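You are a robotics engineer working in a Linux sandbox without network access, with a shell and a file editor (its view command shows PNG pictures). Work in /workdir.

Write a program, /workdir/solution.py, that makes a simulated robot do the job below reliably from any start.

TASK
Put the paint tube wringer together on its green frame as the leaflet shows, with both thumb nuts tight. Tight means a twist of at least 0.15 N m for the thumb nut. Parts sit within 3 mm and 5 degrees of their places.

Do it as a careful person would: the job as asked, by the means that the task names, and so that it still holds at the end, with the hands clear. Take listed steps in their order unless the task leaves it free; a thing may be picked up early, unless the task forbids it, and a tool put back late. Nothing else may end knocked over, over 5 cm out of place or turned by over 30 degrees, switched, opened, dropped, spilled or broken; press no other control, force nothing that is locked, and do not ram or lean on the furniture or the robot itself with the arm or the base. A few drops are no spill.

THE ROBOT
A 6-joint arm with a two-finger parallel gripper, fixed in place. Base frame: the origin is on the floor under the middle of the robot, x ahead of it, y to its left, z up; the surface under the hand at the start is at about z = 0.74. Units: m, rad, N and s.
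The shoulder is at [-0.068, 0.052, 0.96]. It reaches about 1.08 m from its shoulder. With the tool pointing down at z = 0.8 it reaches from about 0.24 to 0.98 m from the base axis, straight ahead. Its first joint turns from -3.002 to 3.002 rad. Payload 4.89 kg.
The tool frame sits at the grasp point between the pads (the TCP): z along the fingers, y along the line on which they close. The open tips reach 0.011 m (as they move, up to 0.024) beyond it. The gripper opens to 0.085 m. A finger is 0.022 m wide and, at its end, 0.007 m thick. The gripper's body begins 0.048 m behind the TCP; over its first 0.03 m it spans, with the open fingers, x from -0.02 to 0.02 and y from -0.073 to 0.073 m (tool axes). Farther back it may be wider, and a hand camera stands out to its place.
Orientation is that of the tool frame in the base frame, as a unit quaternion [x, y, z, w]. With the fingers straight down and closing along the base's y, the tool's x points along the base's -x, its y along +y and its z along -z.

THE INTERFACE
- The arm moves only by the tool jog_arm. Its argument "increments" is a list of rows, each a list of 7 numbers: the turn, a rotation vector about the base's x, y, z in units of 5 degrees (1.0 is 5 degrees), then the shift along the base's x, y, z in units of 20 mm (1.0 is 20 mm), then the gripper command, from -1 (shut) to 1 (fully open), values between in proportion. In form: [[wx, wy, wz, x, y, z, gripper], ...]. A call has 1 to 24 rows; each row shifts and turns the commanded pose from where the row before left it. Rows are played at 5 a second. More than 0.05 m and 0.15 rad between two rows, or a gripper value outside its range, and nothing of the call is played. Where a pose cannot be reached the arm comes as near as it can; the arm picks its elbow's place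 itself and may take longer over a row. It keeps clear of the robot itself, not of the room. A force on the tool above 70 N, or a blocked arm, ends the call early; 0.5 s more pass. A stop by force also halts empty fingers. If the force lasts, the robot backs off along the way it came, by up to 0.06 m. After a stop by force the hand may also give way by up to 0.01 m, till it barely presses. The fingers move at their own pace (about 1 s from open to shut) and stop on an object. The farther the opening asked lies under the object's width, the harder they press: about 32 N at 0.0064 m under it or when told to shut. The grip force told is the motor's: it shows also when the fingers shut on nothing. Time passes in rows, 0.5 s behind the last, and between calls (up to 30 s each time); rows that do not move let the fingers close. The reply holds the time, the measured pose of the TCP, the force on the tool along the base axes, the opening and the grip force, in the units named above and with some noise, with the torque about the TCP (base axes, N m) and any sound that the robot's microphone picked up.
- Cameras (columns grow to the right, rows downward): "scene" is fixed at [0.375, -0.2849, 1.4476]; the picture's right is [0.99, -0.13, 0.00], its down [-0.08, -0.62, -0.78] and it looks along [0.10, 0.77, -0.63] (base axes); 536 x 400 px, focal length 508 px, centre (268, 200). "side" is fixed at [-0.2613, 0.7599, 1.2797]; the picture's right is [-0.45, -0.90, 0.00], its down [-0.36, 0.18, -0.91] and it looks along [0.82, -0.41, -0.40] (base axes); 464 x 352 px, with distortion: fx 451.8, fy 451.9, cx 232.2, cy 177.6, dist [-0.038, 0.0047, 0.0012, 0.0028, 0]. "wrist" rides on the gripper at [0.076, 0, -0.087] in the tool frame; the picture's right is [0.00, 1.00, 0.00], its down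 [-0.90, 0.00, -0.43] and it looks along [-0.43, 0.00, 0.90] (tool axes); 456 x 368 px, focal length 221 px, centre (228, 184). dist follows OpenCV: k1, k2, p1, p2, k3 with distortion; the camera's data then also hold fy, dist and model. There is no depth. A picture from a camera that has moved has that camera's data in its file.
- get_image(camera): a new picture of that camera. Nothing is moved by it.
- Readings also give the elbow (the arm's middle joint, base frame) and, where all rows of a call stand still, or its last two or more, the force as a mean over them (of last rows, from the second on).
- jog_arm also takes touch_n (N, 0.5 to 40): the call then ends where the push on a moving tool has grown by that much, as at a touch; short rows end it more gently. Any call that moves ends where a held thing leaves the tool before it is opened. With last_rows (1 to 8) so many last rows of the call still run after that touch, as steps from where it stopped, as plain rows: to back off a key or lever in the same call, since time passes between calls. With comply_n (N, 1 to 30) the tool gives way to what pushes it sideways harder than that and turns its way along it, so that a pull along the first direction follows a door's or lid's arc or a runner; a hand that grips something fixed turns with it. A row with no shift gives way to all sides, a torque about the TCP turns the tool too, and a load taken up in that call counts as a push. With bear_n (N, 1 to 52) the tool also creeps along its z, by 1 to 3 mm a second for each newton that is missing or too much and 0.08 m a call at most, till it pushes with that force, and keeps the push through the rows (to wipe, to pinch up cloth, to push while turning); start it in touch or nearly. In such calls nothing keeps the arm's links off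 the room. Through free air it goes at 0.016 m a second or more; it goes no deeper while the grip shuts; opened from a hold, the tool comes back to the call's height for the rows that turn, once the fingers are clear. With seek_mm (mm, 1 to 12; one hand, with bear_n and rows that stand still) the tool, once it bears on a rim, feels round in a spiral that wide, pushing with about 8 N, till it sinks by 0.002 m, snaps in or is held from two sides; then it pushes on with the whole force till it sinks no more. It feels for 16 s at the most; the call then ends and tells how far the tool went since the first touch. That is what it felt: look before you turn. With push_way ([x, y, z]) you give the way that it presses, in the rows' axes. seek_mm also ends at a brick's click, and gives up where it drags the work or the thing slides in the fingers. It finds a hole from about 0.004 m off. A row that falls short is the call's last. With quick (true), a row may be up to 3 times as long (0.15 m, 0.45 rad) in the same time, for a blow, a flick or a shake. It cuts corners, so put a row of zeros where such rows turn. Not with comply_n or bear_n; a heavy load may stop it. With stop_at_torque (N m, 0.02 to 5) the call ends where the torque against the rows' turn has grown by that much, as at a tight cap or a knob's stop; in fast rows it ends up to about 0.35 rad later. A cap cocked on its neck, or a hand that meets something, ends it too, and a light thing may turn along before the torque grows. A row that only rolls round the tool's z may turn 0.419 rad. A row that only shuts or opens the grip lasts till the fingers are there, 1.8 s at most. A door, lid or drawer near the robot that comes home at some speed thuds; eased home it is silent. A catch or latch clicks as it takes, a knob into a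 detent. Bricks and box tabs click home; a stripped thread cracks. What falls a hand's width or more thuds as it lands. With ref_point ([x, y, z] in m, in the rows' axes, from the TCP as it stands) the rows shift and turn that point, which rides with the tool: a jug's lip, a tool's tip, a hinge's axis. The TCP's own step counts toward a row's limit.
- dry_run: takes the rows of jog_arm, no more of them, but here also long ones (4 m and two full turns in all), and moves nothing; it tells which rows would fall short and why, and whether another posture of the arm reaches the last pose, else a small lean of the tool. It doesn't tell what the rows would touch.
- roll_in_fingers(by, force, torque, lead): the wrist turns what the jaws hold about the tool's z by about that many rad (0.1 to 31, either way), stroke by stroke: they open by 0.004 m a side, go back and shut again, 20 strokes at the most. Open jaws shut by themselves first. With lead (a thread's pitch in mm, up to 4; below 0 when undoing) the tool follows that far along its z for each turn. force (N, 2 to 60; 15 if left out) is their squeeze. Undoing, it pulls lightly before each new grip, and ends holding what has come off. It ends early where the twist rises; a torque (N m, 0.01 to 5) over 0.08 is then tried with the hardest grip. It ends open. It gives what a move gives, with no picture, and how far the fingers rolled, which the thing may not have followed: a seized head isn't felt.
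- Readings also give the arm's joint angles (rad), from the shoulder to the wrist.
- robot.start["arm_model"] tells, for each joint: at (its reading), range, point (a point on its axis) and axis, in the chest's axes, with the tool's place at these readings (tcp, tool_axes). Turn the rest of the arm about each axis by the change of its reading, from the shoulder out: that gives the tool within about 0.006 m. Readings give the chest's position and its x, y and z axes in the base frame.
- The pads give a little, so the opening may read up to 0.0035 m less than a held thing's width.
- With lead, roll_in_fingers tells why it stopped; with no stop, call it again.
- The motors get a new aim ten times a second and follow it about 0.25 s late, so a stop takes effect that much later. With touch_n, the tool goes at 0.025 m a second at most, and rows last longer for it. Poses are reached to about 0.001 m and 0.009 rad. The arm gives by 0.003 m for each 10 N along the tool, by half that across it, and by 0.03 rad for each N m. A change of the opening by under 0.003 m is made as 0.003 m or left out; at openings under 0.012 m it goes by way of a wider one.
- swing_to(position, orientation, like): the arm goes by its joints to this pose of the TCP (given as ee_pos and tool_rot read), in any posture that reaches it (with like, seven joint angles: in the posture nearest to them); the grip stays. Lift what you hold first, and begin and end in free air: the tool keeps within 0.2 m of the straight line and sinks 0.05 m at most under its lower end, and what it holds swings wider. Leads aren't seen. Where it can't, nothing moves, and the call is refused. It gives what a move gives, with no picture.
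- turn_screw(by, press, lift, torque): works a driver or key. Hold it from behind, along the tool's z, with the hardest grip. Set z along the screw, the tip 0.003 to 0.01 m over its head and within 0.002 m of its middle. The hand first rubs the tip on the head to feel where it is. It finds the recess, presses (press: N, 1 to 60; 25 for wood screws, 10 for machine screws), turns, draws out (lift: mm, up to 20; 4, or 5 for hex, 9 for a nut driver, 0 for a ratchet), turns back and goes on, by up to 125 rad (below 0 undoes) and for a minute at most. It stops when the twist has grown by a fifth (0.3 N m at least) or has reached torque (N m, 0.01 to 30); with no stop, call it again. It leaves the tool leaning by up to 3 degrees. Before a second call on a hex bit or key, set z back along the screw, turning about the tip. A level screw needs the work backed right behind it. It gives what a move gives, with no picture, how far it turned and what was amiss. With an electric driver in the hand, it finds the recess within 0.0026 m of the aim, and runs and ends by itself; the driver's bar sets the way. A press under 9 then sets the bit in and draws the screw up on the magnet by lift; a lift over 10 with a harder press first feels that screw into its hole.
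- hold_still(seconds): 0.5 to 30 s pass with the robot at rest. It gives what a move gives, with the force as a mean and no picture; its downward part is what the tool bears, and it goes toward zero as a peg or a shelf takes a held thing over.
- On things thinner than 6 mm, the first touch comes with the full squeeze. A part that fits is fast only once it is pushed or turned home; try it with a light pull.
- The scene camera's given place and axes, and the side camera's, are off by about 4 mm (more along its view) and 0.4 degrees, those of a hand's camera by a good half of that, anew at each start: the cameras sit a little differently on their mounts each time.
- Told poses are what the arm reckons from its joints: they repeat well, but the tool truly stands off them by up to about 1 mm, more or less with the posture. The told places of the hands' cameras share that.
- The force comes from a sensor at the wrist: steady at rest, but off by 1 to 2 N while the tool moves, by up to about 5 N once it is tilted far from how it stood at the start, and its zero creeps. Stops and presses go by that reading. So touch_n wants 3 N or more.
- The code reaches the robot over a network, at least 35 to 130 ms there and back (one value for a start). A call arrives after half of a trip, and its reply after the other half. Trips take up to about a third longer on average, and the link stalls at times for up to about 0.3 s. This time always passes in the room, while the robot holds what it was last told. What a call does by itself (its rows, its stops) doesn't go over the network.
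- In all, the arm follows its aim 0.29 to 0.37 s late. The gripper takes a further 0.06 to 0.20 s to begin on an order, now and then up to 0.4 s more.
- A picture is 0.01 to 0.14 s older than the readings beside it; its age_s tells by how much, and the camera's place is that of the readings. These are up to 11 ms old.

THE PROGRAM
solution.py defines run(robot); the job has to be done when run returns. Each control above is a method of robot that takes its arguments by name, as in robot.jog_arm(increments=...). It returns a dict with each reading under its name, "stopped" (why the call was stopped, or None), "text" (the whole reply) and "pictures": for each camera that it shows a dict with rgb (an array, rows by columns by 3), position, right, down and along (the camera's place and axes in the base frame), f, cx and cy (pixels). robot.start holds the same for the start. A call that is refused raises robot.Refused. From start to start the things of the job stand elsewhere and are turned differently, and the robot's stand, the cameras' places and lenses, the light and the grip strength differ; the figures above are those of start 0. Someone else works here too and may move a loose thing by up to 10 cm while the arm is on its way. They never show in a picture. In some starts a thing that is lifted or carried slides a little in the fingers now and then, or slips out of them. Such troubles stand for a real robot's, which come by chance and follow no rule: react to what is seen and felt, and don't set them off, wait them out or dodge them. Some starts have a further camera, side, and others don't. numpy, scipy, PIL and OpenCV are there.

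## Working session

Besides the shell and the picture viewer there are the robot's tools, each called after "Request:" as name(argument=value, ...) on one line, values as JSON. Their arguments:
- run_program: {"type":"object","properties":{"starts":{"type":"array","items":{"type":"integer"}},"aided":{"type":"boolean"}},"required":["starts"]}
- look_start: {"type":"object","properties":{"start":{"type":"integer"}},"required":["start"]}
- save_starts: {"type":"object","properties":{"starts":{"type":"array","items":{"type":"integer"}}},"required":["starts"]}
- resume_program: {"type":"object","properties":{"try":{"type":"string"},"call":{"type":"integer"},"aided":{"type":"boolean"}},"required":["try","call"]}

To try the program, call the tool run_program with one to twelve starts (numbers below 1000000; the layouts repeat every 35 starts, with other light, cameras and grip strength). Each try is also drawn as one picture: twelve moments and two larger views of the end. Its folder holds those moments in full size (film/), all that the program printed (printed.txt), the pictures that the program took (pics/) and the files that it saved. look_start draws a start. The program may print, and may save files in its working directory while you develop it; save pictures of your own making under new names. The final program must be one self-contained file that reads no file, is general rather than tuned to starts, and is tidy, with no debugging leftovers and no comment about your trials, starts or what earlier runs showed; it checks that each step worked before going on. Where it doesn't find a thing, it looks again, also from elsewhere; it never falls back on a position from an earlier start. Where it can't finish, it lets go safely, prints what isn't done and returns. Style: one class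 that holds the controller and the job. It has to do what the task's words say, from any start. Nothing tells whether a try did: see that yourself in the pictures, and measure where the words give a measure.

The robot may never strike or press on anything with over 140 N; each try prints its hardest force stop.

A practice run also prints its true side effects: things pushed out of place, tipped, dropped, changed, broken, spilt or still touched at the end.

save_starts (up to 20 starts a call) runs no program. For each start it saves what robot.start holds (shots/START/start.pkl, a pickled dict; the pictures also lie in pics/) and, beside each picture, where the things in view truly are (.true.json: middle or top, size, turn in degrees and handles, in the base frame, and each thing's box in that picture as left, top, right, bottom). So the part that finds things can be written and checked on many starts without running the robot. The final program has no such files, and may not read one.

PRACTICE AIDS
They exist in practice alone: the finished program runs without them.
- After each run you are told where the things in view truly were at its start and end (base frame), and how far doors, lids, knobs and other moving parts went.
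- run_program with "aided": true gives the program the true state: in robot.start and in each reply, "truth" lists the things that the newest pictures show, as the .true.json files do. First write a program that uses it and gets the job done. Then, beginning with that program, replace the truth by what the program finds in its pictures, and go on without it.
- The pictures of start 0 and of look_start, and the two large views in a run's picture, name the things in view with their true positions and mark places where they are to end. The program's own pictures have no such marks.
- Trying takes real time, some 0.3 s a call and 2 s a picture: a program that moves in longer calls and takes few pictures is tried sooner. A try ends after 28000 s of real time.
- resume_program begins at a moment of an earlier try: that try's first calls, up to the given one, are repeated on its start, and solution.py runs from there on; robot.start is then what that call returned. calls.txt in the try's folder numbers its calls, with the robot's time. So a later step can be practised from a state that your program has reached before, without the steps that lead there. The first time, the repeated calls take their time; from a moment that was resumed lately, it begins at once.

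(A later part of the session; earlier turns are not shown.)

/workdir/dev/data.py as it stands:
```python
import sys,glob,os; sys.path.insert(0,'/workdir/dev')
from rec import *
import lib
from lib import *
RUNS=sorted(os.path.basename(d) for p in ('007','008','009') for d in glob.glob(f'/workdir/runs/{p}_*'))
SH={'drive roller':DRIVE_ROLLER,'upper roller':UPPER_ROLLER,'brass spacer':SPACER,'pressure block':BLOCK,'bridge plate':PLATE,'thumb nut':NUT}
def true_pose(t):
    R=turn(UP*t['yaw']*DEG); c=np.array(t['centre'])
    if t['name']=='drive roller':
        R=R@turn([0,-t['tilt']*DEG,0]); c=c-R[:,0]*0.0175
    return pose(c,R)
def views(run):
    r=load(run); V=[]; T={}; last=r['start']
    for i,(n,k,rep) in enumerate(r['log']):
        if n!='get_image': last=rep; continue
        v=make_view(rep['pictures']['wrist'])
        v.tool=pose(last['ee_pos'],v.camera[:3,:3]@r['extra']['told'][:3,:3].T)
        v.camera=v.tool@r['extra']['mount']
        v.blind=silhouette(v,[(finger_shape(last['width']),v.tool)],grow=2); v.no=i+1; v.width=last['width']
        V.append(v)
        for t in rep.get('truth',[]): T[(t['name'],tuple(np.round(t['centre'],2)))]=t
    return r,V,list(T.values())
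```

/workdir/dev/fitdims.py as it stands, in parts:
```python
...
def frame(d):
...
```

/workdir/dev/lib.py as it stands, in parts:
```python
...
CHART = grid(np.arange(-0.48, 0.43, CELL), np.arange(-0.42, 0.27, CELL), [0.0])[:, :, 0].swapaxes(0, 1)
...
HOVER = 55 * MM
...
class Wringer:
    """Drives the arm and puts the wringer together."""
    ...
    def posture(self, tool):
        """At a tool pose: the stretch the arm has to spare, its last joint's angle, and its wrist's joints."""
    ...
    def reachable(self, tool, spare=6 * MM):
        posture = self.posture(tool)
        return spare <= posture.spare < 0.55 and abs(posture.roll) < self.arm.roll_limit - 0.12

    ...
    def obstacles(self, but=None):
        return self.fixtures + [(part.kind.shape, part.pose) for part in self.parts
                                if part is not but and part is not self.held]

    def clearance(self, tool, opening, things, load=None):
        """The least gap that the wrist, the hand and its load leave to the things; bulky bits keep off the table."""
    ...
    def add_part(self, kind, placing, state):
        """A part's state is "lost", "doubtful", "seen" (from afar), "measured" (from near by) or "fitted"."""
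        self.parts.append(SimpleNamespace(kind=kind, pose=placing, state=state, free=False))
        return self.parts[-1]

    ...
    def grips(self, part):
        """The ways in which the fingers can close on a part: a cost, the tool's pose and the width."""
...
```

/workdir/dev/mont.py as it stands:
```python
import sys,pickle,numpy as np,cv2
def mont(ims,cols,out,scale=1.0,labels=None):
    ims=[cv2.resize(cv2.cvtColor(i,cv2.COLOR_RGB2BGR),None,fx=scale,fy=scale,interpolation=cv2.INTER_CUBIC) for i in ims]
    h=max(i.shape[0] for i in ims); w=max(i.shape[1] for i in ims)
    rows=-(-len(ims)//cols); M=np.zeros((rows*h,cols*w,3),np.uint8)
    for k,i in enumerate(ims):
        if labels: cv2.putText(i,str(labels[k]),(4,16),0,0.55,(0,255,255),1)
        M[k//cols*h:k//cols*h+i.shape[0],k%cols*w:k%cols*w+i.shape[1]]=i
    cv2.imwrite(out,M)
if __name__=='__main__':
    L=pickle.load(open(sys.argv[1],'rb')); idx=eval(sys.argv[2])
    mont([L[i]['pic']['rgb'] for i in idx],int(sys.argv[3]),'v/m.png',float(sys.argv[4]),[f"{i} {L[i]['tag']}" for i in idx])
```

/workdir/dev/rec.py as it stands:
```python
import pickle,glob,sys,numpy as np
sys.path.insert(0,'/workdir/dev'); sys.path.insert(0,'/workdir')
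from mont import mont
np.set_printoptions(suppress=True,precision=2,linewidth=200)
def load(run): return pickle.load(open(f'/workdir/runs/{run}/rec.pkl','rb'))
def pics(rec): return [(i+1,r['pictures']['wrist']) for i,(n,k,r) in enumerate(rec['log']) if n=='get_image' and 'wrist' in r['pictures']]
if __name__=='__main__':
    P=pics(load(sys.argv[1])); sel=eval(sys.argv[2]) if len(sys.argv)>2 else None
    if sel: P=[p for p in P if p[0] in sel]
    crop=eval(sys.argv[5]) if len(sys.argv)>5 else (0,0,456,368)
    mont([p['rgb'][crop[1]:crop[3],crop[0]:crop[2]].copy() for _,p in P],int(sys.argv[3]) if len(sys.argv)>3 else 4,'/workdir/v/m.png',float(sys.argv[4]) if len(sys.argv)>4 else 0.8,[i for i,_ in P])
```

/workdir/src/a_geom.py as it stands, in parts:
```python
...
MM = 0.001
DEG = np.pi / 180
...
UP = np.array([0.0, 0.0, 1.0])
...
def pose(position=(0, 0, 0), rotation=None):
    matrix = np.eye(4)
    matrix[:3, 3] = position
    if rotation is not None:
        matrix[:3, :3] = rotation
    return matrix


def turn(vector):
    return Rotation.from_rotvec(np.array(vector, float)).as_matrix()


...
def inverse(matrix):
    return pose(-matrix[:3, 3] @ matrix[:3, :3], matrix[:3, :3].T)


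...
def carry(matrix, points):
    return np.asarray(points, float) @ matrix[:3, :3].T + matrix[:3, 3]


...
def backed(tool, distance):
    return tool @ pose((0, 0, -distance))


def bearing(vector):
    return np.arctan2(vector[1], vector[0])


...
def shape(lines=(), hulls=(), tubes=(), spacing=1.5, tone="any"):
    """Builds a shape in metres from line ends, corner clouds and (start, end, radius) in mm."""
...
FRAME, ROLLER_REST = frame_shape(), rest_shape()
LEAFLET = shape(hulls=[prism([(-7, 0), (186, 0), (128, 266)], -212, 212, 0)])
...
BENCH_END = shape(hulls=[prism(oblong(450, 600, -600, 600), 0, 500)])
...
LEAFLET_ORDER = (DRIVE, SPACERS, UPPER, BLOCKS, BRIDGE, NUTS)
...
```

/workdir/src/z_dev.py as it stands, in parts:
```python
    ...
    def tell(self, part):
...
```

```bash
cd /workdir; cat runs/017_start27/notes.txt | cut -c1-220; echo; cat runs/017_start10/notes.txt | cut -c1-220 | head -70
```

```text
[2] frame match 0.81 0.79
[14] label [0.   0.99]
[14] frame [678.5 622.8 740.7] -44.94 share 0.81 mount [ 75.82  -0.56 -84.61] [-0.09  0.14 -0.03]
[26] found drive roller [ -49.7 -243.5   15.5] x[0.95 0.3  0.07] z[-0.06 -0.02  1.  ] doubtful  | err [0.8 0.5 0.4] yaw 0 tilt 13 vs 3,3 0.56
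[26] found upper roller [ 217.1 -135.9   13.2] x[0.97 0.24 0.  ] z[0. 0. 1.] doubtful  | err [ 0.1  1.2 -0.1] yaw 0 tilt 49 vs 0,0 0.55
[26] found bridge plate [ 153.6 -192.7    4.7] x[0.99 0.12 0.  ] z[0. 0. 1.] seen  | err [0.1 0.9 0.4] yaw 0 tilt 0 vs 0,0 0.83
[26] found brass spacer [139.   31.6   5.9] x[0.73 0.68 0.  ] z[0. 0. 1.] seen  | err [ 0.2 -0.1  0.7] yaw 0 tilt 0 vs 0,0 0.72
[26] found thumb nut [-130.2   27.4    8. ] x[0.71 0.71 0.  ] z[0. 0. 1.] seen  | err [-0.3  0.1  0.7] yaw 20 tilt 0 vs 0,0 0.7
[26] found pressure block [-69.4  74.5   6.9] x[0.06 1.   0.  ] z[0. 0. 1.] seen  | err [0.  0.5 0.6] yaw 0 tilt 0 vs 0,0 0.7
[26] found pressure block [131.9 -25.    6.8] x[0.75 0.66 0.  ] z[0. 0. 1.] seen  | err [ 0.2 -0.1  0.5] yaw 0 tilt 0 vs 0,0 0.68
[26] found thumb nut [ 49.7 -81.3   8. ] x[ 0.71  0.71 -0.  ] z[0. 0. 1.] seen  | err [0.2 1.1 0.8] yaw -14 tilt 0 vs 0,0 0.65
[26] found brass spacer [-169.4 -105.7    5.9] x[-0.23  0.97  0.  ] z[0. 0. 1.] seen  | err [-0.2 -0.4  0.6] yaw 0 tilt 0 vs 0,0 0.6
[34]    place drive roller [0.002 0.002 0.011] 0.173
[34]    fits drive roller [np.float64(0.53), np.float64(0.45)]
[34] inspect drive roller [ -50. -244.   16.] 0.53
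[34] measured drive roller [ -49.9 -244.    15.6] x[0.95 0.3  0.07] z[-0.06 -0.02  1.  ] measured  | err [0.3 0.3 0.5] yaw 0 tilt 13 vs 3,3 0.53 0.64 0.68
[34] grip drive roller 9 tilt 1 regrips 0 gap 13.3 width 0.027
[36] sight drive roller 0.57 [-0.8  0.4  0. ] 0
[38] down [-0.2  0.2 -0.4] [-0.2, -0.6, 0.2]
[39] closed 0.0263 27.9 [-0.1, -0.6, 0.5]
[43] hold [0.63 0.47 0.49] [ 6.5 -0.1 16.7] [ 0.1 -0.1 -0.2]
[43] line up: frame 0.83 [-0.39 -0.25 -0.19] off [ -0.4   0.7 -42.7]
[45] hold [0.7  0.5  0.55] [ 6.5 -0.  16.6] [ 0.1  0.  -0.1]
[45] line up: frame 0.82 [-0.5  -0.24 -0.48] off [ 0.4 -0.1 -0.9]
[48] insert drive roller 0 short 0.6 [0.2 0. ] [-0.5, 0.2, 0.8] [-0.01, -0.06, 0.0]
[51] height drive roller [0.72 0.59 0.58] [-0.1  2.4  3.6]
[51] grip brass spacer 6 tilt 0 regrips 0 gap 13.3 width 0.019
[53] sight brass spacer 0.73 [-0.8 -0.2 -0. ] 0
[55] down [ 0.3  0.4 -0.2] [0.0, 0.1, 0.1]
[56] closed 0.0189 27.8 [0.0, 0.1, -0.2]
[60] hold [0.68 0.29 0.34] [-0.4 -0.3 24.6] [-0.2 -0.3  0. ]
[60] line up: frame 0.74 [ 0.07  0.01 -0.05] off [ -0.6  -0.1 -30.5]
[67] hold [0.65 0.39 0.61] [ 0.1 -0.3 24.6] [0.5 0.  0. ]
[67] line up: frame 0.8 [ 0.17 -0.15 -0.2 ] off [ 0.3  0.8 -0.2]
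[70] insert brass spacer 0 short -0.1 [ 0.1 -0.3] [-3.3, -4.3, 7.1] [-0.1, 0.04, -0.02]
[73] height brass spacer [0.77 0.67 0.63] [-1.   2.3  5.4]
[73] grip brass spacer 10 tilt 5 regrips 0 gap 7.9 width 0.019
[75] sight brass spacer 0.76 [ 0.3 -0.9 -0. ] 2
[77] down [ 0.4  0.  -0.4] [-0.2, 0.6, 0.6]
[78] closed 0.0189 28.1 [-0.5, 0.6, 0.7]
[82] hold [0.61 0.36 0.49] [-0.3 -0.3 24.9] [-0.3 -0.3  0. ]
[82] line up: frame 0.76 [ 0.11 -0.02 -0.06] off [ -0.6  -0.8 -30.3]
[84] hold [0.58 0.46 0.45] [-0.1 -0.1 24.9] [0.1 0.3 0. ]
[84] line up: frame 0.74 [-0.11 -0.24 -0.06] off [ 0.1  0.1 -0.1]
[87] insert brass spacer 0 short -0.2 [-0.2  0.1] [-1.7, -1.1, 6.8] [-0.02, 0.03, 0.01]
[90] height brass spacer [0.73 0.73 0.7 ] [-0.2  1.3  4.5]
[98]    place upper roller [-0.011  0.004  0.011] 0.3
[98]    place upper roller [ 0.044 -0.031  0.011] 0.14
[98]    fits upper roller [np.float64(0.55), np.float64(0.48)]
[98]    fits upper roller [np.float64(0.55), np.float64(0.48)]
[98] inspect upper roller [ 217. -136.   13.] 0.55
[98] measured upper roller [ 217.7 -136.3   13.2] x[-0.97 -0.25  0.  ] z[0. 0. 1.] measured  | err [ 0.3  0.6 -0.1] yaw 0 tilt 49 vs 0,0 0.55 0.67 0.69
[98] grip upper roller 23 tilt 20 regrips 0 gap 9.9 width 0.027
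[100] sight upper roller 0.44 [-1.6 -0.5 -0. ] 2
[102] down [0.  0.2 0. ] [-1.6, 0.9, 0.5]
[103] closed 0.0266 27.6 [-1.1, 1.0, 0.6]
[107] hold [0.64 0.46 0.47] [ 9.9 -0.1 19.4] [-0.1 -0.1 -0.1]
[107] line up: frame 0.83 [-0.37 -0.14 -0.35] off [ -0.2  -0.3 -35.1]
[114] hold [0.63 0.42 0.56] [ 9.9 -0.1 19.2] [-0.  -0.1 -0.2]
[114] line up: frame 0.84 [-0.19  0.08 -0.39] off [ 0.5  0.2 -0.1]
[118] insert upper roller 0 short 0.5 [-0.3 -0.1] [-0.6, -0.1, 3.4] [-0.03, 0.04, 0.01]
[121] height upper roller [0.72 0.7  0.71] [0.1 1.8 3.4]
[129]    place pressure block [ 0.002 -0.003  0.006] 0.602
[129]    place pressure block [ 0.002 -0.018  0.031] 0.15
[129]    fits pressure block [np.float64(0.56), np.float64(0.35), np.float64(0.27), np.float64(0.53)]
[129]    fits pressure block [np.float64(0.3)]
[129] inspect pressure block [-69.  75.   7.] 0.56
[129] measured pressure block [-69.4  74.4   6.8] x[0.06 1.   0.  ] z[0. 0. 1.] measured  | err [-0.1  0.5  0.5] yaw 0 tilt 0 vs 0,0 0.56 0.65 0.75
[137]    place pressure block [ 0.002 -0.003  0.006] 0.597
[137]    place pressure block [ 0.002 -0.018  0.031] 0.151
[137]    fits pressure block [np.float64(0.53), np.float64(0.34), np.float64(0.27), np.float64(0.54)]
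[137]    fits pressure block [np.float64(0.31)]
[137] inspect pressure block [-69.  74.   7.] 0.54
[137] measured pressure block [-69.1  74.5   5.7] x[ 0.06  1.   -0.  ] z[-0.08  0.01  1.  ] measured free | err [ 0.2  0.3 -0.6] yaw 0 tilt 0 vs 0,4 0.54 0.7 0.78
[145]    place pressure block [ 0.002 -0.003  0.006] 0.622
[145]    place pressure block [ 0.002 -0.023  0.031] 0.132
[145]    fits pressure block [np.float64(0.54), np.float64(0.34), np.float64(0.26), np.float64(0.53)]
[145]    fits pressure block [np.float64(0.29)]
[145] inspect pressure block [-69.  75.   6.] 0.54
[145] measured pressure block [-69.2  74.3   6.8] x[0.05 1.   0.  ] z[0. 0. 1.] measured  | err [-0.1  0.3  0.5] yaw 1 tilt 0 vs 0,0 0.54 0.61 0.78
[153]    place pressure block [ 0.002 -0.003  0.006] 0.599
[153]    place pressure block [ 0.002 -0.018  0.031] 0.15
[153]    fits pressure block [np.float64(0.56), np.float64(0.35), np.float64(0.28), np.float64(0.51)]
[153]    fits pressure block [np.float64(0.33)]
[153] inspect pressure block [-69.  74.   7.] 0.56
[153] measured pressure block [-69.3  74.4   6.8] x[0.06 1.   0.  ] z[0. 0. 1.] measured  | err [-0.   0.3  0.6] yaw 0 tilt 0 vs 0,0 0.56 0.64 0.76
[161]    place pressure block [ 0.002 -0.003  0.006] 0.606
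[161]    place pressure block [ 0.002 -0.018  0.031] 0.15
[161]    fits pressure block [np.float64(0.57), np.float64(0.35), np.float64(0.29), np.float64(0.55)]
[161]    fits pressure block [np.float64(0.33)]
[161] inspect pressure block [-69.  74.   7.] 0.57
[161] measured pressure block [-69.4  74.3   6.9] x[0.06 1.   0.  ] z[0. 0. 1.] measured  | err [-0.1  0.4  0.6] yaw 0 tilt 0 vs 0,0 0.57 0.66 0.75
[169]    place pressure block [ 0.002 -0.003  0.006] 0.6
[169]    place pressure block [ 0.002 -0.018  0.031] 0.152
[169]    fits pressure block [np.float64(0.55), np.float64(0.35), np.float64(0.26), np.float64(0.52)]
[169]    fits pressure block [np.float64(0.34)]
[169] inspect pressure block [-69.  74.   7.] 0.55
[169] measured pressure block [-69.2  74.5   7. ] x[0.06 1.   0.  ] z[0. 0. 1.] measured  | err [0.1 0.4 0.7] yaw 0 tilt 0 vs 0,0 0.55 0.63 0.75
[177]    place pressure block [ 0.002 -0.003  0.006] 0.614
[177]    place pressure block [ 0.002 -0.018  0.031] 0.15
[177]    fits pressure block [np.float64(0.55), np.float64(0.36), np.float64(0.28), np.float64(0.54)]
[177]    fits pressure block [np.float64(0.35)]
[177] inspect pressure block [-69.  74.   7.] 0.55
[177] measured pressure block [-69.2  74.4   6.9] x[0.06 1.   0.  ] z[0. 0. 1.] measured  | err [0.1 0.3 0.6] yaw 0 tilt 0 vs 0,0 0.55 0.64 0.74
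[185]    place pressure block [ 0.002 -0.003  0.006] 0.626
[185]    place pressure block [ 0.002 -0.018  0.031] 0.151
[185]    fits pressure block [np.float64(0.53), np.float64(0.35), np.float64(0.3), np.float64(0.53)]
[185]    fits pressure block [np.float64(0.31)]
[185] inspect pressure block [-69.  74.   7.] 0.53
[185] measured pressure block [-69.4  74.5   6.8] x[0.07 1.   0.  ] z[0. 0. 1.] measured  | err [-0.   0.5  0.5] yaw 0 tilt 0 vs 0,0 0.53 0.62 0.75
[193]    place pressure block [ 0.002 -0.003  0.006] 0.605
[193]    place pressure block [ 0.002 -0.018  0.031] 0.151
[193]    fits pressure block [np.float64(0.54), np.float64(0.38), np.float64(0.3), np.float64(0.5)]
[193]    fits pressure block [np.float64(0.32)]
[193] inspect pressure block [-69.  74.   7.] 0.54
[193] measured pressure block [-69.2  74.4   6.9] x[0.06 1.   0.  ] z[0. 0. 1.] measured  | err [0.  0.3 0.6] yaw 0 tilt 0 vs 0,0 0.54 0.63 0.74
[201]    place pressure block [ 0.002 -0.003  0.006] 0.621
[201]    place pressure block [ 0.002 -0.018  0.031] 0.149
[201]    fits pressure block [np.float64(0.56), np.float64(0.36), np.float64(0.27), np.float64(0.5)]
[201]    fits pressure block [np.float64(0.33)]
[201] inspect pressure block [-69.  74.   7.] 0.56
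[201] measured pressure block [-69.4  74.4   6.9] x[0.06 1.   0.  ] z[0. 0. 1.] measured  | err [-0.1  0.4  0.7] yaw 0 tilt 0 vs 0,0 0.56 0.65 0.75
[209]    place pressure block [ 0.002 -0.003  0.006] 0.604
[209]    place pressure block [ 0.002 -0.018  0.031] 0.151
[209]    fits pressure block [np.float64(0.55), np.float64(0.34), np.float64(0.26), np.float64(0.53)]
[209]    fits pressure block [np.float64(0.33)]
[209] inspect pressure block [-69.  74.   7.] 0.55
[209] measured pressure block [-69.4  74.3   6.9] x[0.05 1.   0.  ] z[0. 0. 1.] measured  | err [-0.1  0.4  0.6] yaw 0 tilt 0 vs 0,0 0.55 0.63 0.76
[217]    place pressure block [ 0.002 -0.003  0.006] 0.602
[217]    place pressure block [ 0.002 -0.018  0.031] 0.152
[217]    fits pressure block [np.float64(0.53), np.float64(0.35), np.float64(0.28), np.float64(0.53)]
[217]    fits pressure block [np.float64(0.34)]
[217] inspect pressure block [-69.  74.   7.] 0.53
[217] measured pressure block [-69.4  74.4   6.8] x[0.06 1.   0.  ] z[0. 0. 1.] measured  | err [-0.1  0.5  0.6] yaw 0 tilt 0 vs 0,0 0.53 0.61 0.75
[225]    place pressure block [ 0.002 -0.003  0.006] 0.602
[225]    place pressure block [ 0.002 -0.018  0.031] 0.152
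[225]    fits pressure block [np.float64(0.55), np.float64(0.35), np.float64(0.29), np.float64(0.54)]
[225]    fits pressure block [np.float64(0.33)]
[225] inspect pressure block [-69.  74.   7.] 0.55
[225] measured pressure block [-69.1  74.4   6.9] x[0.04 1.   0.  ] z[0. 0. 1.] measured  | err [0.1 0.3 0.6] yaw 1 tilt 0 vs 0,0 0.55 0.63 0.76
[233]    place pressure block [ 0.002 -0.003  0.006] 0.595
[233]    place pressure block [ 0.002 -0.018  0.031] 0.151
[233]    fits pressure block [np.float64(0.54), np.float64(0.36), np.float64(0.32), np.float64(0.52)]
[233]    fits pressure block [np.float64(0.33)]
[233] inspect pressure block [-69.  74.   7.] 0.54
[233] measured pressure block [-69.3  74.4   6.9] x[0.06 1.   0.  ] z[0. 0. 1.] measured  | err [-0.   0.4  0.6] yaw 0 tilt 0 vs 0,0 0.54 0.63 0.75
[241]    place pressure block [ 0.002 -0.003  0.006] 0.604
[241]    place pressure block [ 0.002 -0.018  0.031] 0.147
[241]    fits pressure block [np.float64(0.55), np.float64(0.38), np.float64(0.27), np.float64(0.52)]
[241]    fits pressure block [np.float64(0.32)]
[241] inspect pressure block [-69.  74.   7.] 0.55
[241] measured pressure block [-69.4  74.3   6.9] x[0.06 1.   0.  ] z[0. 0. 1.] measured  | err [-0.1  0.4  0.6] yaw 0 tilt 0 vs 0,0 0.55 0.64 0.74
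[249]    place pressure block [ 0.002 -0.003  0.006] 0.6
[249]    place pressure block [ 0.002 -0.018  0.031] 0.152
[249]    fits pressure block [np.float64(0.54), np.float64(0.37), np.float64(0.27), np.float64(0.52)]
[249]    fits pressure block [np.float64(0.32)]
[249] inspect pressure block [-69.  74.   7.] 0.54
[249] measured pressure block [-69.3  74.4   6.9] x[0.05 1.   0.  ] z[0. 0. 1.] measured  | err [-0.   0.4  0.6] yaw 1 tilt 0 vs 0,0 0.54 0.63 0.73
[257]    place pressure block [ 0.002 -0.003  0.006] 0.609
[257]    place pressure block [ 0.002 -0.018  0.031] 0.151
[257]    fits pressure block [np.float64(0.55), np.float64(0.35), np.float64(0.27), np.float64(0.53)]
[257]    fits pressure block [np.float64(0.31)]
[257] inspect pressure block [-69.  74.   7.] 0.55
[257] measured pressure block [-69.4  74.4   6.9] x[0.06 1.   0.  ] z[0. 0. 1.] measured  | err [-0.1  0.4  0.6] yaw 0 tilt 0 vs 0,0 0.55 0.64 0.75
[265]    place pressure block [ 0.002 -0.003  0.006] 0.596
[265]    place pressure block [ 0.002 -0.018  0.031] 0.151
[265]    fits pressure block [np.float64(0.53), np.float64(0.34), np.float64(0.28), np.float64(0.47)]
[265]    fits pressure block [np.float64(0.31)]
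[265] inspect pressure block [-69.  74.   7.] 0.53
[265] measured pressure block [-69.3  74.4   6.9] x[0.07 1.   0.  ] z[0. 0. 1.] measured  | err [-0.1  0.4  0.6] yaw 0 tilt 0 vs 0,0 0.53 0.62 0.73
[273]    place pressure block [0.002 0.002 0.006] 0.594
[273]    place pressure block [-0.003 -0.018  0.026] 0.153
[273]    fits pressure block [np.float64(0.53), np.float64(0.36), np.float64(0.27), np.float64(0.52)]
[273]    fits pressure block [np.float64(0.28), np.float64(0.34)]
[273] inspect pressure block [-69.  74.   7.] 0.53
[273] measured pressure block [-69.4  74.4   7. ] x[0.06 1.   0.  ] z[0. 0. 1.] measured  | err [-0.1  0.5  0.7] yaw 0 tilt 0 vs 0,0 0.53 0.61 0.75
[281]    place pressure block [ 0.002 -0.003  0.006] 0.615
[281]    place pressure block [ 0.002 -0.018  0.031] 0.152
[281]    fits pressure block [np.float64(0.54), np.float64(0.36), np.float64(0.26), np.float64(0.53)]
[281]    fits pressure block [np.float64(0.34)]
[281] inspect pressure block [-69.  74.   7.] 0.54
[281] measured pressure block [-69.3  74.5   6.9] x[0.06 1.   0.  ] z[0. 0. 1.] measured  | err [0.1 0.4 0.6] yaw 0 tilt 0 vs 0,0 0.54 0.62 0.75
[289]    place pressure block [ 0.002 -0.003  0.006] 0.598
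[289]    place pressure block [ 0.002 -0.018  0.031] 0.15
[289]    fits pressure block [np.float64(0.56), np.float64(0.36), np.float64(0.26), np.float64(0.53)]
[289]    fits pressure block [np.float64(0.32)]
[289] inspect pressure block [-69.  74.   7.] 0.56
[289] measured pressure block [-69.2  74.3   6.9] x[0.05 1.   0.  ] z[0. 0. 1.] measured  | err [-0.   0.3  0.6] yaw 1 tilt 0 vs 0,0 0.56 0.65 0.74
[297]    place pressure block [ 0.002 -0.003  0.006] 0.598
[297]    place pressure block [ 0.002 -0.018  0.031] 0.151
[297]    fits pressure block [np.float64(0.54), np.float64(0.36), np.float64(0.31), np.float64(0.51)]
[297]    fits pressure block [np.float64(0.35)]
[297] inspect pressure block [-69.  74.   7.] 0.54
[297] measured pressure block [-69.2  74.4   6.9] x[0.05 1.   0.  ] z[0. 0. 1.] measured  | err [0.  0.3 0.6] yaw 1 tilt 0 vs 0,0 0.54 0.62 0.75
[305]    place pressure block [ 0.002 -0.003  0.006] 0.6
[305]    place pressure block [ 0.002 -0.018  0.031] 0.15
[305]    fits pressure block [np.float64(0.54), np.float64(0.35), np.float64(0.29), np.float64(0.45)]
[305]    fits pressure block [np.float64(0.32)]
[305] inspect pressure block [-69.  74.   7.] 0.54
[305] measured pressure block [-69.3  74.5   6.9] x[0.05 1.   0.  ] z[0. 0. 1.] measured  | err [-0.   0.5  0.6] yaw 1 tilt 0 vs 0,0 0.54 0.62 0.76
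[305] Not done, as the pressure block wouldn't go on to its seat: pressure block, pressure block, bridge plate, thumb nut, thumb nut
[306] cpu 402

[2] frame match 0.79 0.71
[14] label [0.   0.94]
[14] frame [608.1 480.6 740. ] -44.68 share 0.75 mount [ 77.06  -0.81 -88.49] [-0.25  0.07 -0.04]
[26] found drive roller [264.1  -4.1  23.8] x[0.87 0.49 0.  ] z[-0. -0.  1.] doubtful  | err [-0.1  0.3 -0.2] yaw 0 tilt 6 vs 0,0 0.35
[26] found upper roller [  85.6 -127.    24.8] x[ 0.57 -0.82 -0.02] z[ 0.01 -0.01  1.  ] doubtful  | err [-0.3  0.2  1.8] yaw 0 tilt 0 vs 0,0 0.38
[26] found bridge plate [  49.7 -118.8    4.9] x[0.99 0.11 0.  ] z[0. 0. 1.] seen  | err [ 0.9 -0.8 -0.1] yaw 0 tilt 0 vs 0,0 0.83
[26] found thumb nut [ -48.4 -126.8    7.9] x[ 0.71  0.7  -0.  ] z[0. 0. 1.] seen  | err [ 0.5 -0.5 -0.1] yaw -32 tilt 0 vs 0,0 0.57
[26] found pressure block [-148.1  -10.7    7. ] x[-0.84  0.55  0.  ] z[0. 0. 1.] seen  | err [-0.7 -0.8 -0. ] yaw 1 tilt 0 vs 0,0 0.55
[26] found brass spacer [ 218.1 -119.     5.9] x[-0.97  0.25  0.  ] z[0. 0. 1.] seen  | err [ 0.5  0.6 -0.1] yaw 0 tilt 0 vs 0,0 0.55
[26] found thumb nut [-250.7 -197.7    8.1] x[ 0.71  0.7  -0.  ] z[0. 0. 1.] seen  | err [-1.2 -0.7  0.1] yaw 6 tilt 0 vs 0,0 0.54
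[26] found pressure block [-131.3 -170.1    6.9] x[0.95 0.31 0.  ] z[0. 0. 1.] seen  | err [-0.8 -1.  -0.1] yaw 1 tilt 0 vs 0,0 0.5
[26] found brass spacer [-239.3   22.7    6.2] x[0.99 0.14 0.  ] z[0. 0. 1.] seen  | err [-0.1 -0.9  0.2] yaw 0 tilt 0 vs 0,0 0.5
[34]    place drive roller [0.002 0.002 0.021] 0.153
[34]    fits drive roller [np.float64(0.38), np.float64(0.5)]
[34] inspect drive roller [264.  -4.  24.] 0.5
[34] measured drive roller [264.2  -4.2  23.7] x[ 0.87  0.49 -0.01] z[0.01 0.   1.  ] measured free | err [-0.2  0.1 -0.5] yaw 0 tilt 6 vs 0,0 0.5 0.69 0.69
[34] grip drive roller 4 tilt 0 regrips 0 gap 10.9 width 0.027
[36] sight drive roller 0.49 [-0.6  0.2 -0. ] 0
[38] down [-0.2  0.1  0.3] [-0.6, 0.3, 1.0]
[39] closed 0.0269 44.1 [-0.9, -0.5, 0.7]
[43] hold [0.49 0.44 0.34] [ 6.1  0.1 15.6] [-0.1  0.1 -0.1]
[43] line up: frame 0.75 [-0.62 -0.28 -0.19] off [ -1.6   0.6 -42.9]
[45] hold [0.56 0.47 0.31] [ 6.  -0.1 15.4] [-0.1 -0.1 -0.2]
[45] line up: frame 0.77 [-0.5  -0.19 -0.21] off [ 0.7 -0.   0.1]
[52] insert drive roller 0 short 0.0 [-0.1 -0.5] [-0.4, 0.8, 1.6] [-0.16, -0.12, 0.0]
[55] height drive roller [0.65 0.57 0.55] [-1.1  3.   3.9]
[55] grip brass spacer 5 tilt 0 regrips 0 gap 13.3 width 0.019
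[57] sight brass spacer 0.76 [-0.2  0.8  0. ] 2
[59] down [ 0.3  0.1 -0.1] [-0.5, -0.4, 1.2]
[60] closed 0.0189 44.1 [-1.0, -0.7, 0.8]
[64] hold [0.6  0.6  0.26] [-1.  -0.  24.5] [-0.8 -0.  -0. ]
[64] line up: frame 0.67 [-0.04  0.15  0.  ] off [ -0.1  -0.3 -29.8]
[66] hold [0.49 0.37 0.54] [ 0.9 -0.2 24.5] [ 1.9 -0.2 -0. ]
[66] line up: frame 0.68 [0.11 0.04 0.04] off [ 1.2  1.1 -0.2]
[68] hold [0.55 0.54 0.38] [ 0.  -0.2 24.5] [-0.9 -0.  -0. ]
[68] line up: frame 0.69 [ 0.25  0.14 -0.07] off [-0.2 -0.3 -0.2]
[71] insert brass spacer 0 short -0.1 [0.3 0.2] [-0.3, 0.3, 0.6] [-0.16, 0.02, 0.0]
[74] height brass spacer [0.84 0.83 0.76] [0.9 2.2 4.6]
[74] grip brass spacer 2 tilt 0 regrips 0 gap 13.3 width 0.019
[76] sight brass spacer 0.71 [-1.1 -0.6 -0. ] 2
[78] down [ 0.4  0.2 -0.2] [-0.7, 1.2, -0.1]
[79] closed 0.0189 43.5 [-0.8, 1.0, 0.7]
[83] hold [0.51 0.26 0.33] [-0.8  0.1 24.6] [-0.2  0.1  0. ]
[83] line up: frame 0.71 [ 0.14 -0.28  0.13] off [ -0.4  -1.2 -28.6]
[90] hold [0.64 0.39 0.65] [-0.6 -0.2 24.6] [ 0.3 -0.2  0. ]
[90] line up: frame 0.7 [-0.05 -0.39  0.25] off [0.4 0.  0.3]
[94] insert brass spacer 0 short -0.5 [ 0.1 -0.5] [-1.2, 0.1, 2.5] [-0.06, -0.13, 0.01]
[97] height brass spacer [0.69 0.66 0.57] [-0.4  0.4  5.6]
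[105]    place upper roller [-0.001  0.004  0.021] 0.365
[105]    place upper roller [-0.041 -0.046  0.021] 0.021
[105]    fits upper roller [np.float64(0.21), np.float64(0.46)]
[105]    fits upper roller [np.float64(0.12), np.float64(0.35)]
[105] inspect upper roller [  86. -127.   25.] 0.46
[105] measured upper roller [  85.8 -127.2   23.3] x[ 0.56 -0.83  0.  ] z[-0.  0.  1.] measured free | err [-0.4 -0.1  0.3] yaw 0 tilt 0 vs 0,0 0.46 0.61 0.73
[105] grip upper roller 9 tilt 0 regrips 0 gap 6.7 width 0.027
[107] sight upper roller 0.55 [0.4 0.8 0. ] 0
[109] down [-0.3  0.1 -0.1] [-0.4, 1.5, -0.1]
[110] closed 0.0269 43.9 [-0.8, 1.7, 0.0]
[114] hold [0.56 0.39 0.43] [-0.1  0.  16.1] [-0.  0. -0.]
[114] line up: frame 0.82 [-0.37 -0.28 -0.22] off [  0.4   0.6 -34.8]
[118] hold [0.6  0.47 0.45] [-0.1 -0.1 16. ] [-0.  -0.1 -0.1]
[118] line up: frame 0.68 [-0.15 -0.01 -0.09] off [0.4 0.5 0. ]
[121] insert upper roller 0 short 0.3 [-0.1 -0.2] [-1.2, 0.2, 3.1] [0.0, -0.03, -0.01]
[124] height upper roller [0.61 0.58 0.58] [-0.2  4.2  5.2]
[124] grip pressure block 5 tilt 0 regrips 0 gap 13.3 width 0.019
[126] sight pressure block 0.69 [0.2 0.2 0. ] 1
[128] down [-0.1 -0.6 -0.3] [-0.5, 0.8, 0.0]
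[129] closed 0.0189 43.8 [-0.1, 0.6, 0.0]
[133] hold [0.65 0.36 0.59] [-0.2 -0.  24.2] [-0.4 -0.  -0. ]
[133] line up: frame 0.73 [0.18 0.11 0.19] off [ -0.2  -0.6 -29.1]
```

```bash
cd /workdir/dev; cat > off.py <<'EOF'
"""offline job from a recorded run's truth"""
from data import *
cv2.setNumThreads(1)
KINDS={k.name:k for k in LEAFLET_ORDER}
class R: pass
def job(run,survey=True):
    r,V,T=views(run); ro=R(); ro.start=r['start']; j=Wringer(ro); j.frame=r['extra']['frame']; j.table=j.frame[2,3]; j.finds=[]; j.mount=r['extra']['mount']
    j.fixtures=[(FRAME,j.frame),(BENCH_END,j.frame)]
    first={}
    for n,k,rep in r['log'][:27]:
        for t in rep.get('truth',[]): first[(t['name'],tuple(np.round(t['centre'],2)))]=t
    for t in first.values():
        if t['name']=='leaflet':
            Rz=turn(UP*t['yaw']*DEG); 
            if (Rz[:,1]@j.frame[:3,1])<0: Rz=Rz@turn(UP*np.pi)
            c=np.array(t['centre']); c[2]=j.table
            j.fixtures.append((LEAFLET,pose(c-Rz[:,1]*0.0935,Rz)))
        elif t['name']=='roller rest':
            c=np.array(t['centre']); c[2]=j.table; j.fixtures.append((ROLLER_REST,pose(c,turn(UP*t['yaw']*DEG))))
        elif t['name'] in KINDS:
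            t=dict(t)
            if t['name']=='drive roller': t['tilt']=-3.9 if t['centre'][2]<0.76 else 0
            j.add_part(KINDS[t['name']],true_pose(t),'seen')
    j.bare=np.ones(CHART.shape[:2],np.float32)
    return j,r,V
EOF
cat > t2.py <<'EOF'
from off import *
j,r,V=job('017_start27')
for m,p in j.fixtures: print(np.round((inverse(j.frame)@p)[:3,3]/MM), round(bearing((inverse(j.frame)@p)[:,0])/DEG))
part=min(j.parts,key=lambda p:np.linalg.norm(carry(inverse(j.frame),p.pose[:3,3])[:2]-(-0.069,0.074)))
print(j.tell(part))
things=j.obstacles(but=part)
for cost,tool,width in j.grips(part):
    if j.reachable(tool):
        T=inverse(j.frame)@tool
        print(round(cost),width,'z',np.round(T[:3,2],2),'x',np.round(T[:3,0],2),'spare',round(j.posture(tool).spare/MM),round(j.posture(backed(tool,HOVER)).spare/MM),'roll',round(j.posture(tool).roll,2),'gaps',[round(j.clearance(tool,width+0.008,[t])/MM) for t in things[:4]])
EOF
python3 t2.py; python3 rec.py 017_start27 "[8,10,123,125,127,129]" 3 1.0
```

```text
[0. 0. 0.] 0
[0. 0. 0.] 0
[-28. 177.   0.] 1
[263. -61.   0.] -23
pressure block [-69.   74.1   6.3] x[-0.07 -1.    0.  ] z[0. 0. 1.] seen 
33 0.024 z [ 0.06  0.82 -0.57] x [-0.04 -0.57 -0.82] spare 133 183 roll 0.0 gaps [-31, -31, -31, -31]
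30 0.024 z [ 0.05  0.76 -0.64] x [-0.05 -0.64 -0.77] spare 130 177 roll 0.0 gaps [-26, -19, -19, -19]
27 0.024 z [ 0.05  0.71 -0.71] x [-0.05 -0.71 -0.71] spare 124 167 roll 0.0 gaps [-19, -7, -7, -7]
24 0.024 z [ 0.05  0.64 -0.77] x [-0.05 -0.76 -0.64] spare 116 154 roll 0.0 gaps [-22, 5, 5, 5]
21 0.024 z [ 0.04  0.57 -0.82] x [-0.06 -0.82 -0.57] spare 104 138 roll 0.0 gaps [-23, 17, 17, 17]
18 0.024 z [ 0.04  0.5  -0.87] x [-0.06 -0.86 -0.5 ] spare 91 119 roll 0.0 gaps [-19, 28, 28, 28]
15 0.024 z [ 0.03  0.42 -0.91] x [-0.06 -0.9  -0.42] spare 75 97 roll 0.0 gaps [-20, 30, 30, 30]
12 0.024 z [ 0.02  0.34 -0.94] x [-0.07 -0.94 -0.34] spare 57 74 roll 0.0 gaps [-21, 30, 30, 30]
9 0.024 z [ 0.02  0.26 -0.97] x [-0.07 -0.96 -0.26] spare 37 48 roll 0.0 gaps [-18, 30, 30, 30]
6 0.024 z [ 0.01  0.17 -0.98] x [-0.07 -0.98 -0.17] spare 16 22 roll 0.0 gaps [-16, 30, 30, 30]
```

View /workdir/v/m.png

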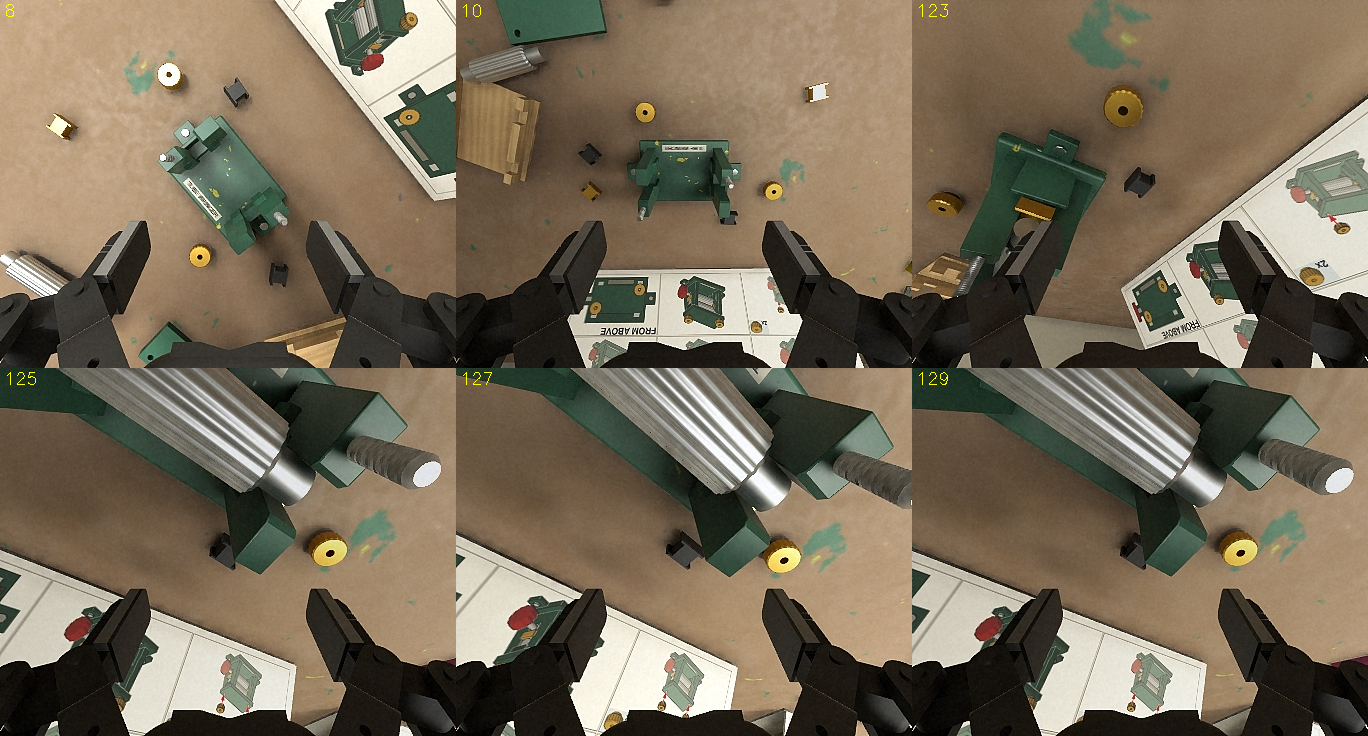

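```bash
cd /workdir; ls shots | tr '\n' ' '; ls shots/27 shots/27/pics; python3 - <<'EOF'
import json,glob
for f in glob.glob('/workdir/shots/27/pics/*.true.json'):
    d=json.load(open(f)); d=d if isinstance(d,list) else d.get('things',d)
    print(f,[t['name'] for t in d]); print(d[0])
EOF
cat dev/truth.py | head -30
```

```text
0 1 10 11 12 13 14 15 16 17 18 19 2 20 21 22 23 24 25 26 27 28 29 3 30 31 32 33 34 4 5 6 7 8 9 shots/27:
pics
start.pkl

shots/27/pics:
000_scene.json
000_scene.png
000_scene.true.json
000_side.json
000_side.png
000_side.true.json
000_wrist.json
000_wrist.png
000_wrist.true.json
/workdir/shots/27/pics/000_wrist.true.json ['drive roller', 'upper roller', 'brass spacer', 'pressure block', 'brass spacer', 'pressure block', 'bridge plate', 'thumb nut', 'thumb nut']
{'name': 'drive roller', 'centre': [0.486, 0.477, 0.757], 'size': [0.136, 0.042, 0.042], 'yaw': -27.0, 'tilt': 13, 'foot_top_z': [0.727, 0.787], 'box': [197, 199, 237, 256]}
/workdir/shots/27/pics/000_side.true.json ['drive roller', 'upper roller', 'brass spacer', 'pressure block', 'brass spacer', 'pressure block', 'bridge plate', 'thumb nut', 'thumb nut']
{'name': 'drive roller', 'centre': [0.486, 0.477, 0.757], 'size': [0.136, 0.042, 0.042], 'yaw': -27.0, 'tilt': 13, 'foot_top_z': [0.727, 0.787], 'box': [254, 230, 273, 266]}
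/workdir/shots/27/pics/000_scene.true.json ['drive roller', 'upper roller', 'brass spacer', 'pressure block', 'brass spacer', 'pressure block', 'bridge plate', 'thumb nut', 'thumb nut']
{'name': 'drive roller', 'centre': [0.486, 0.477, 0.757], 'size': [0.136, 0.042, 0.042], 'yaw': -27.0, 'tilt': 13, 'foot_top_z': [0.727, 0.787], 'box': [297, 238, 317, 307]}
import json,glob
def truth(s):
    out={}
    for f in glob.glob(f'shots/{s}/pics/*.true.json'):
        for t in json.load(open(f))['things']:
            out[(t['name'],tuple(t['centre']))]=t
    return list(out.values())
if __name__=='__main__':
    names=set()
    for s in range(35):
        T=truth(s)
        names|={t['name'] for t in T}
        print(s,len([t for t in T if 'colour' not in t['name'] and 'knurled' not in t['name']]),[(t['name'][:7],t['centre'][2],t['tilt']) for t in T if ('roller' in t['name']) or t['tilt']!=0], sorted({t['foot_top_z'][0] for t in T if 'nut' in t['name']}))
    print(names)
```

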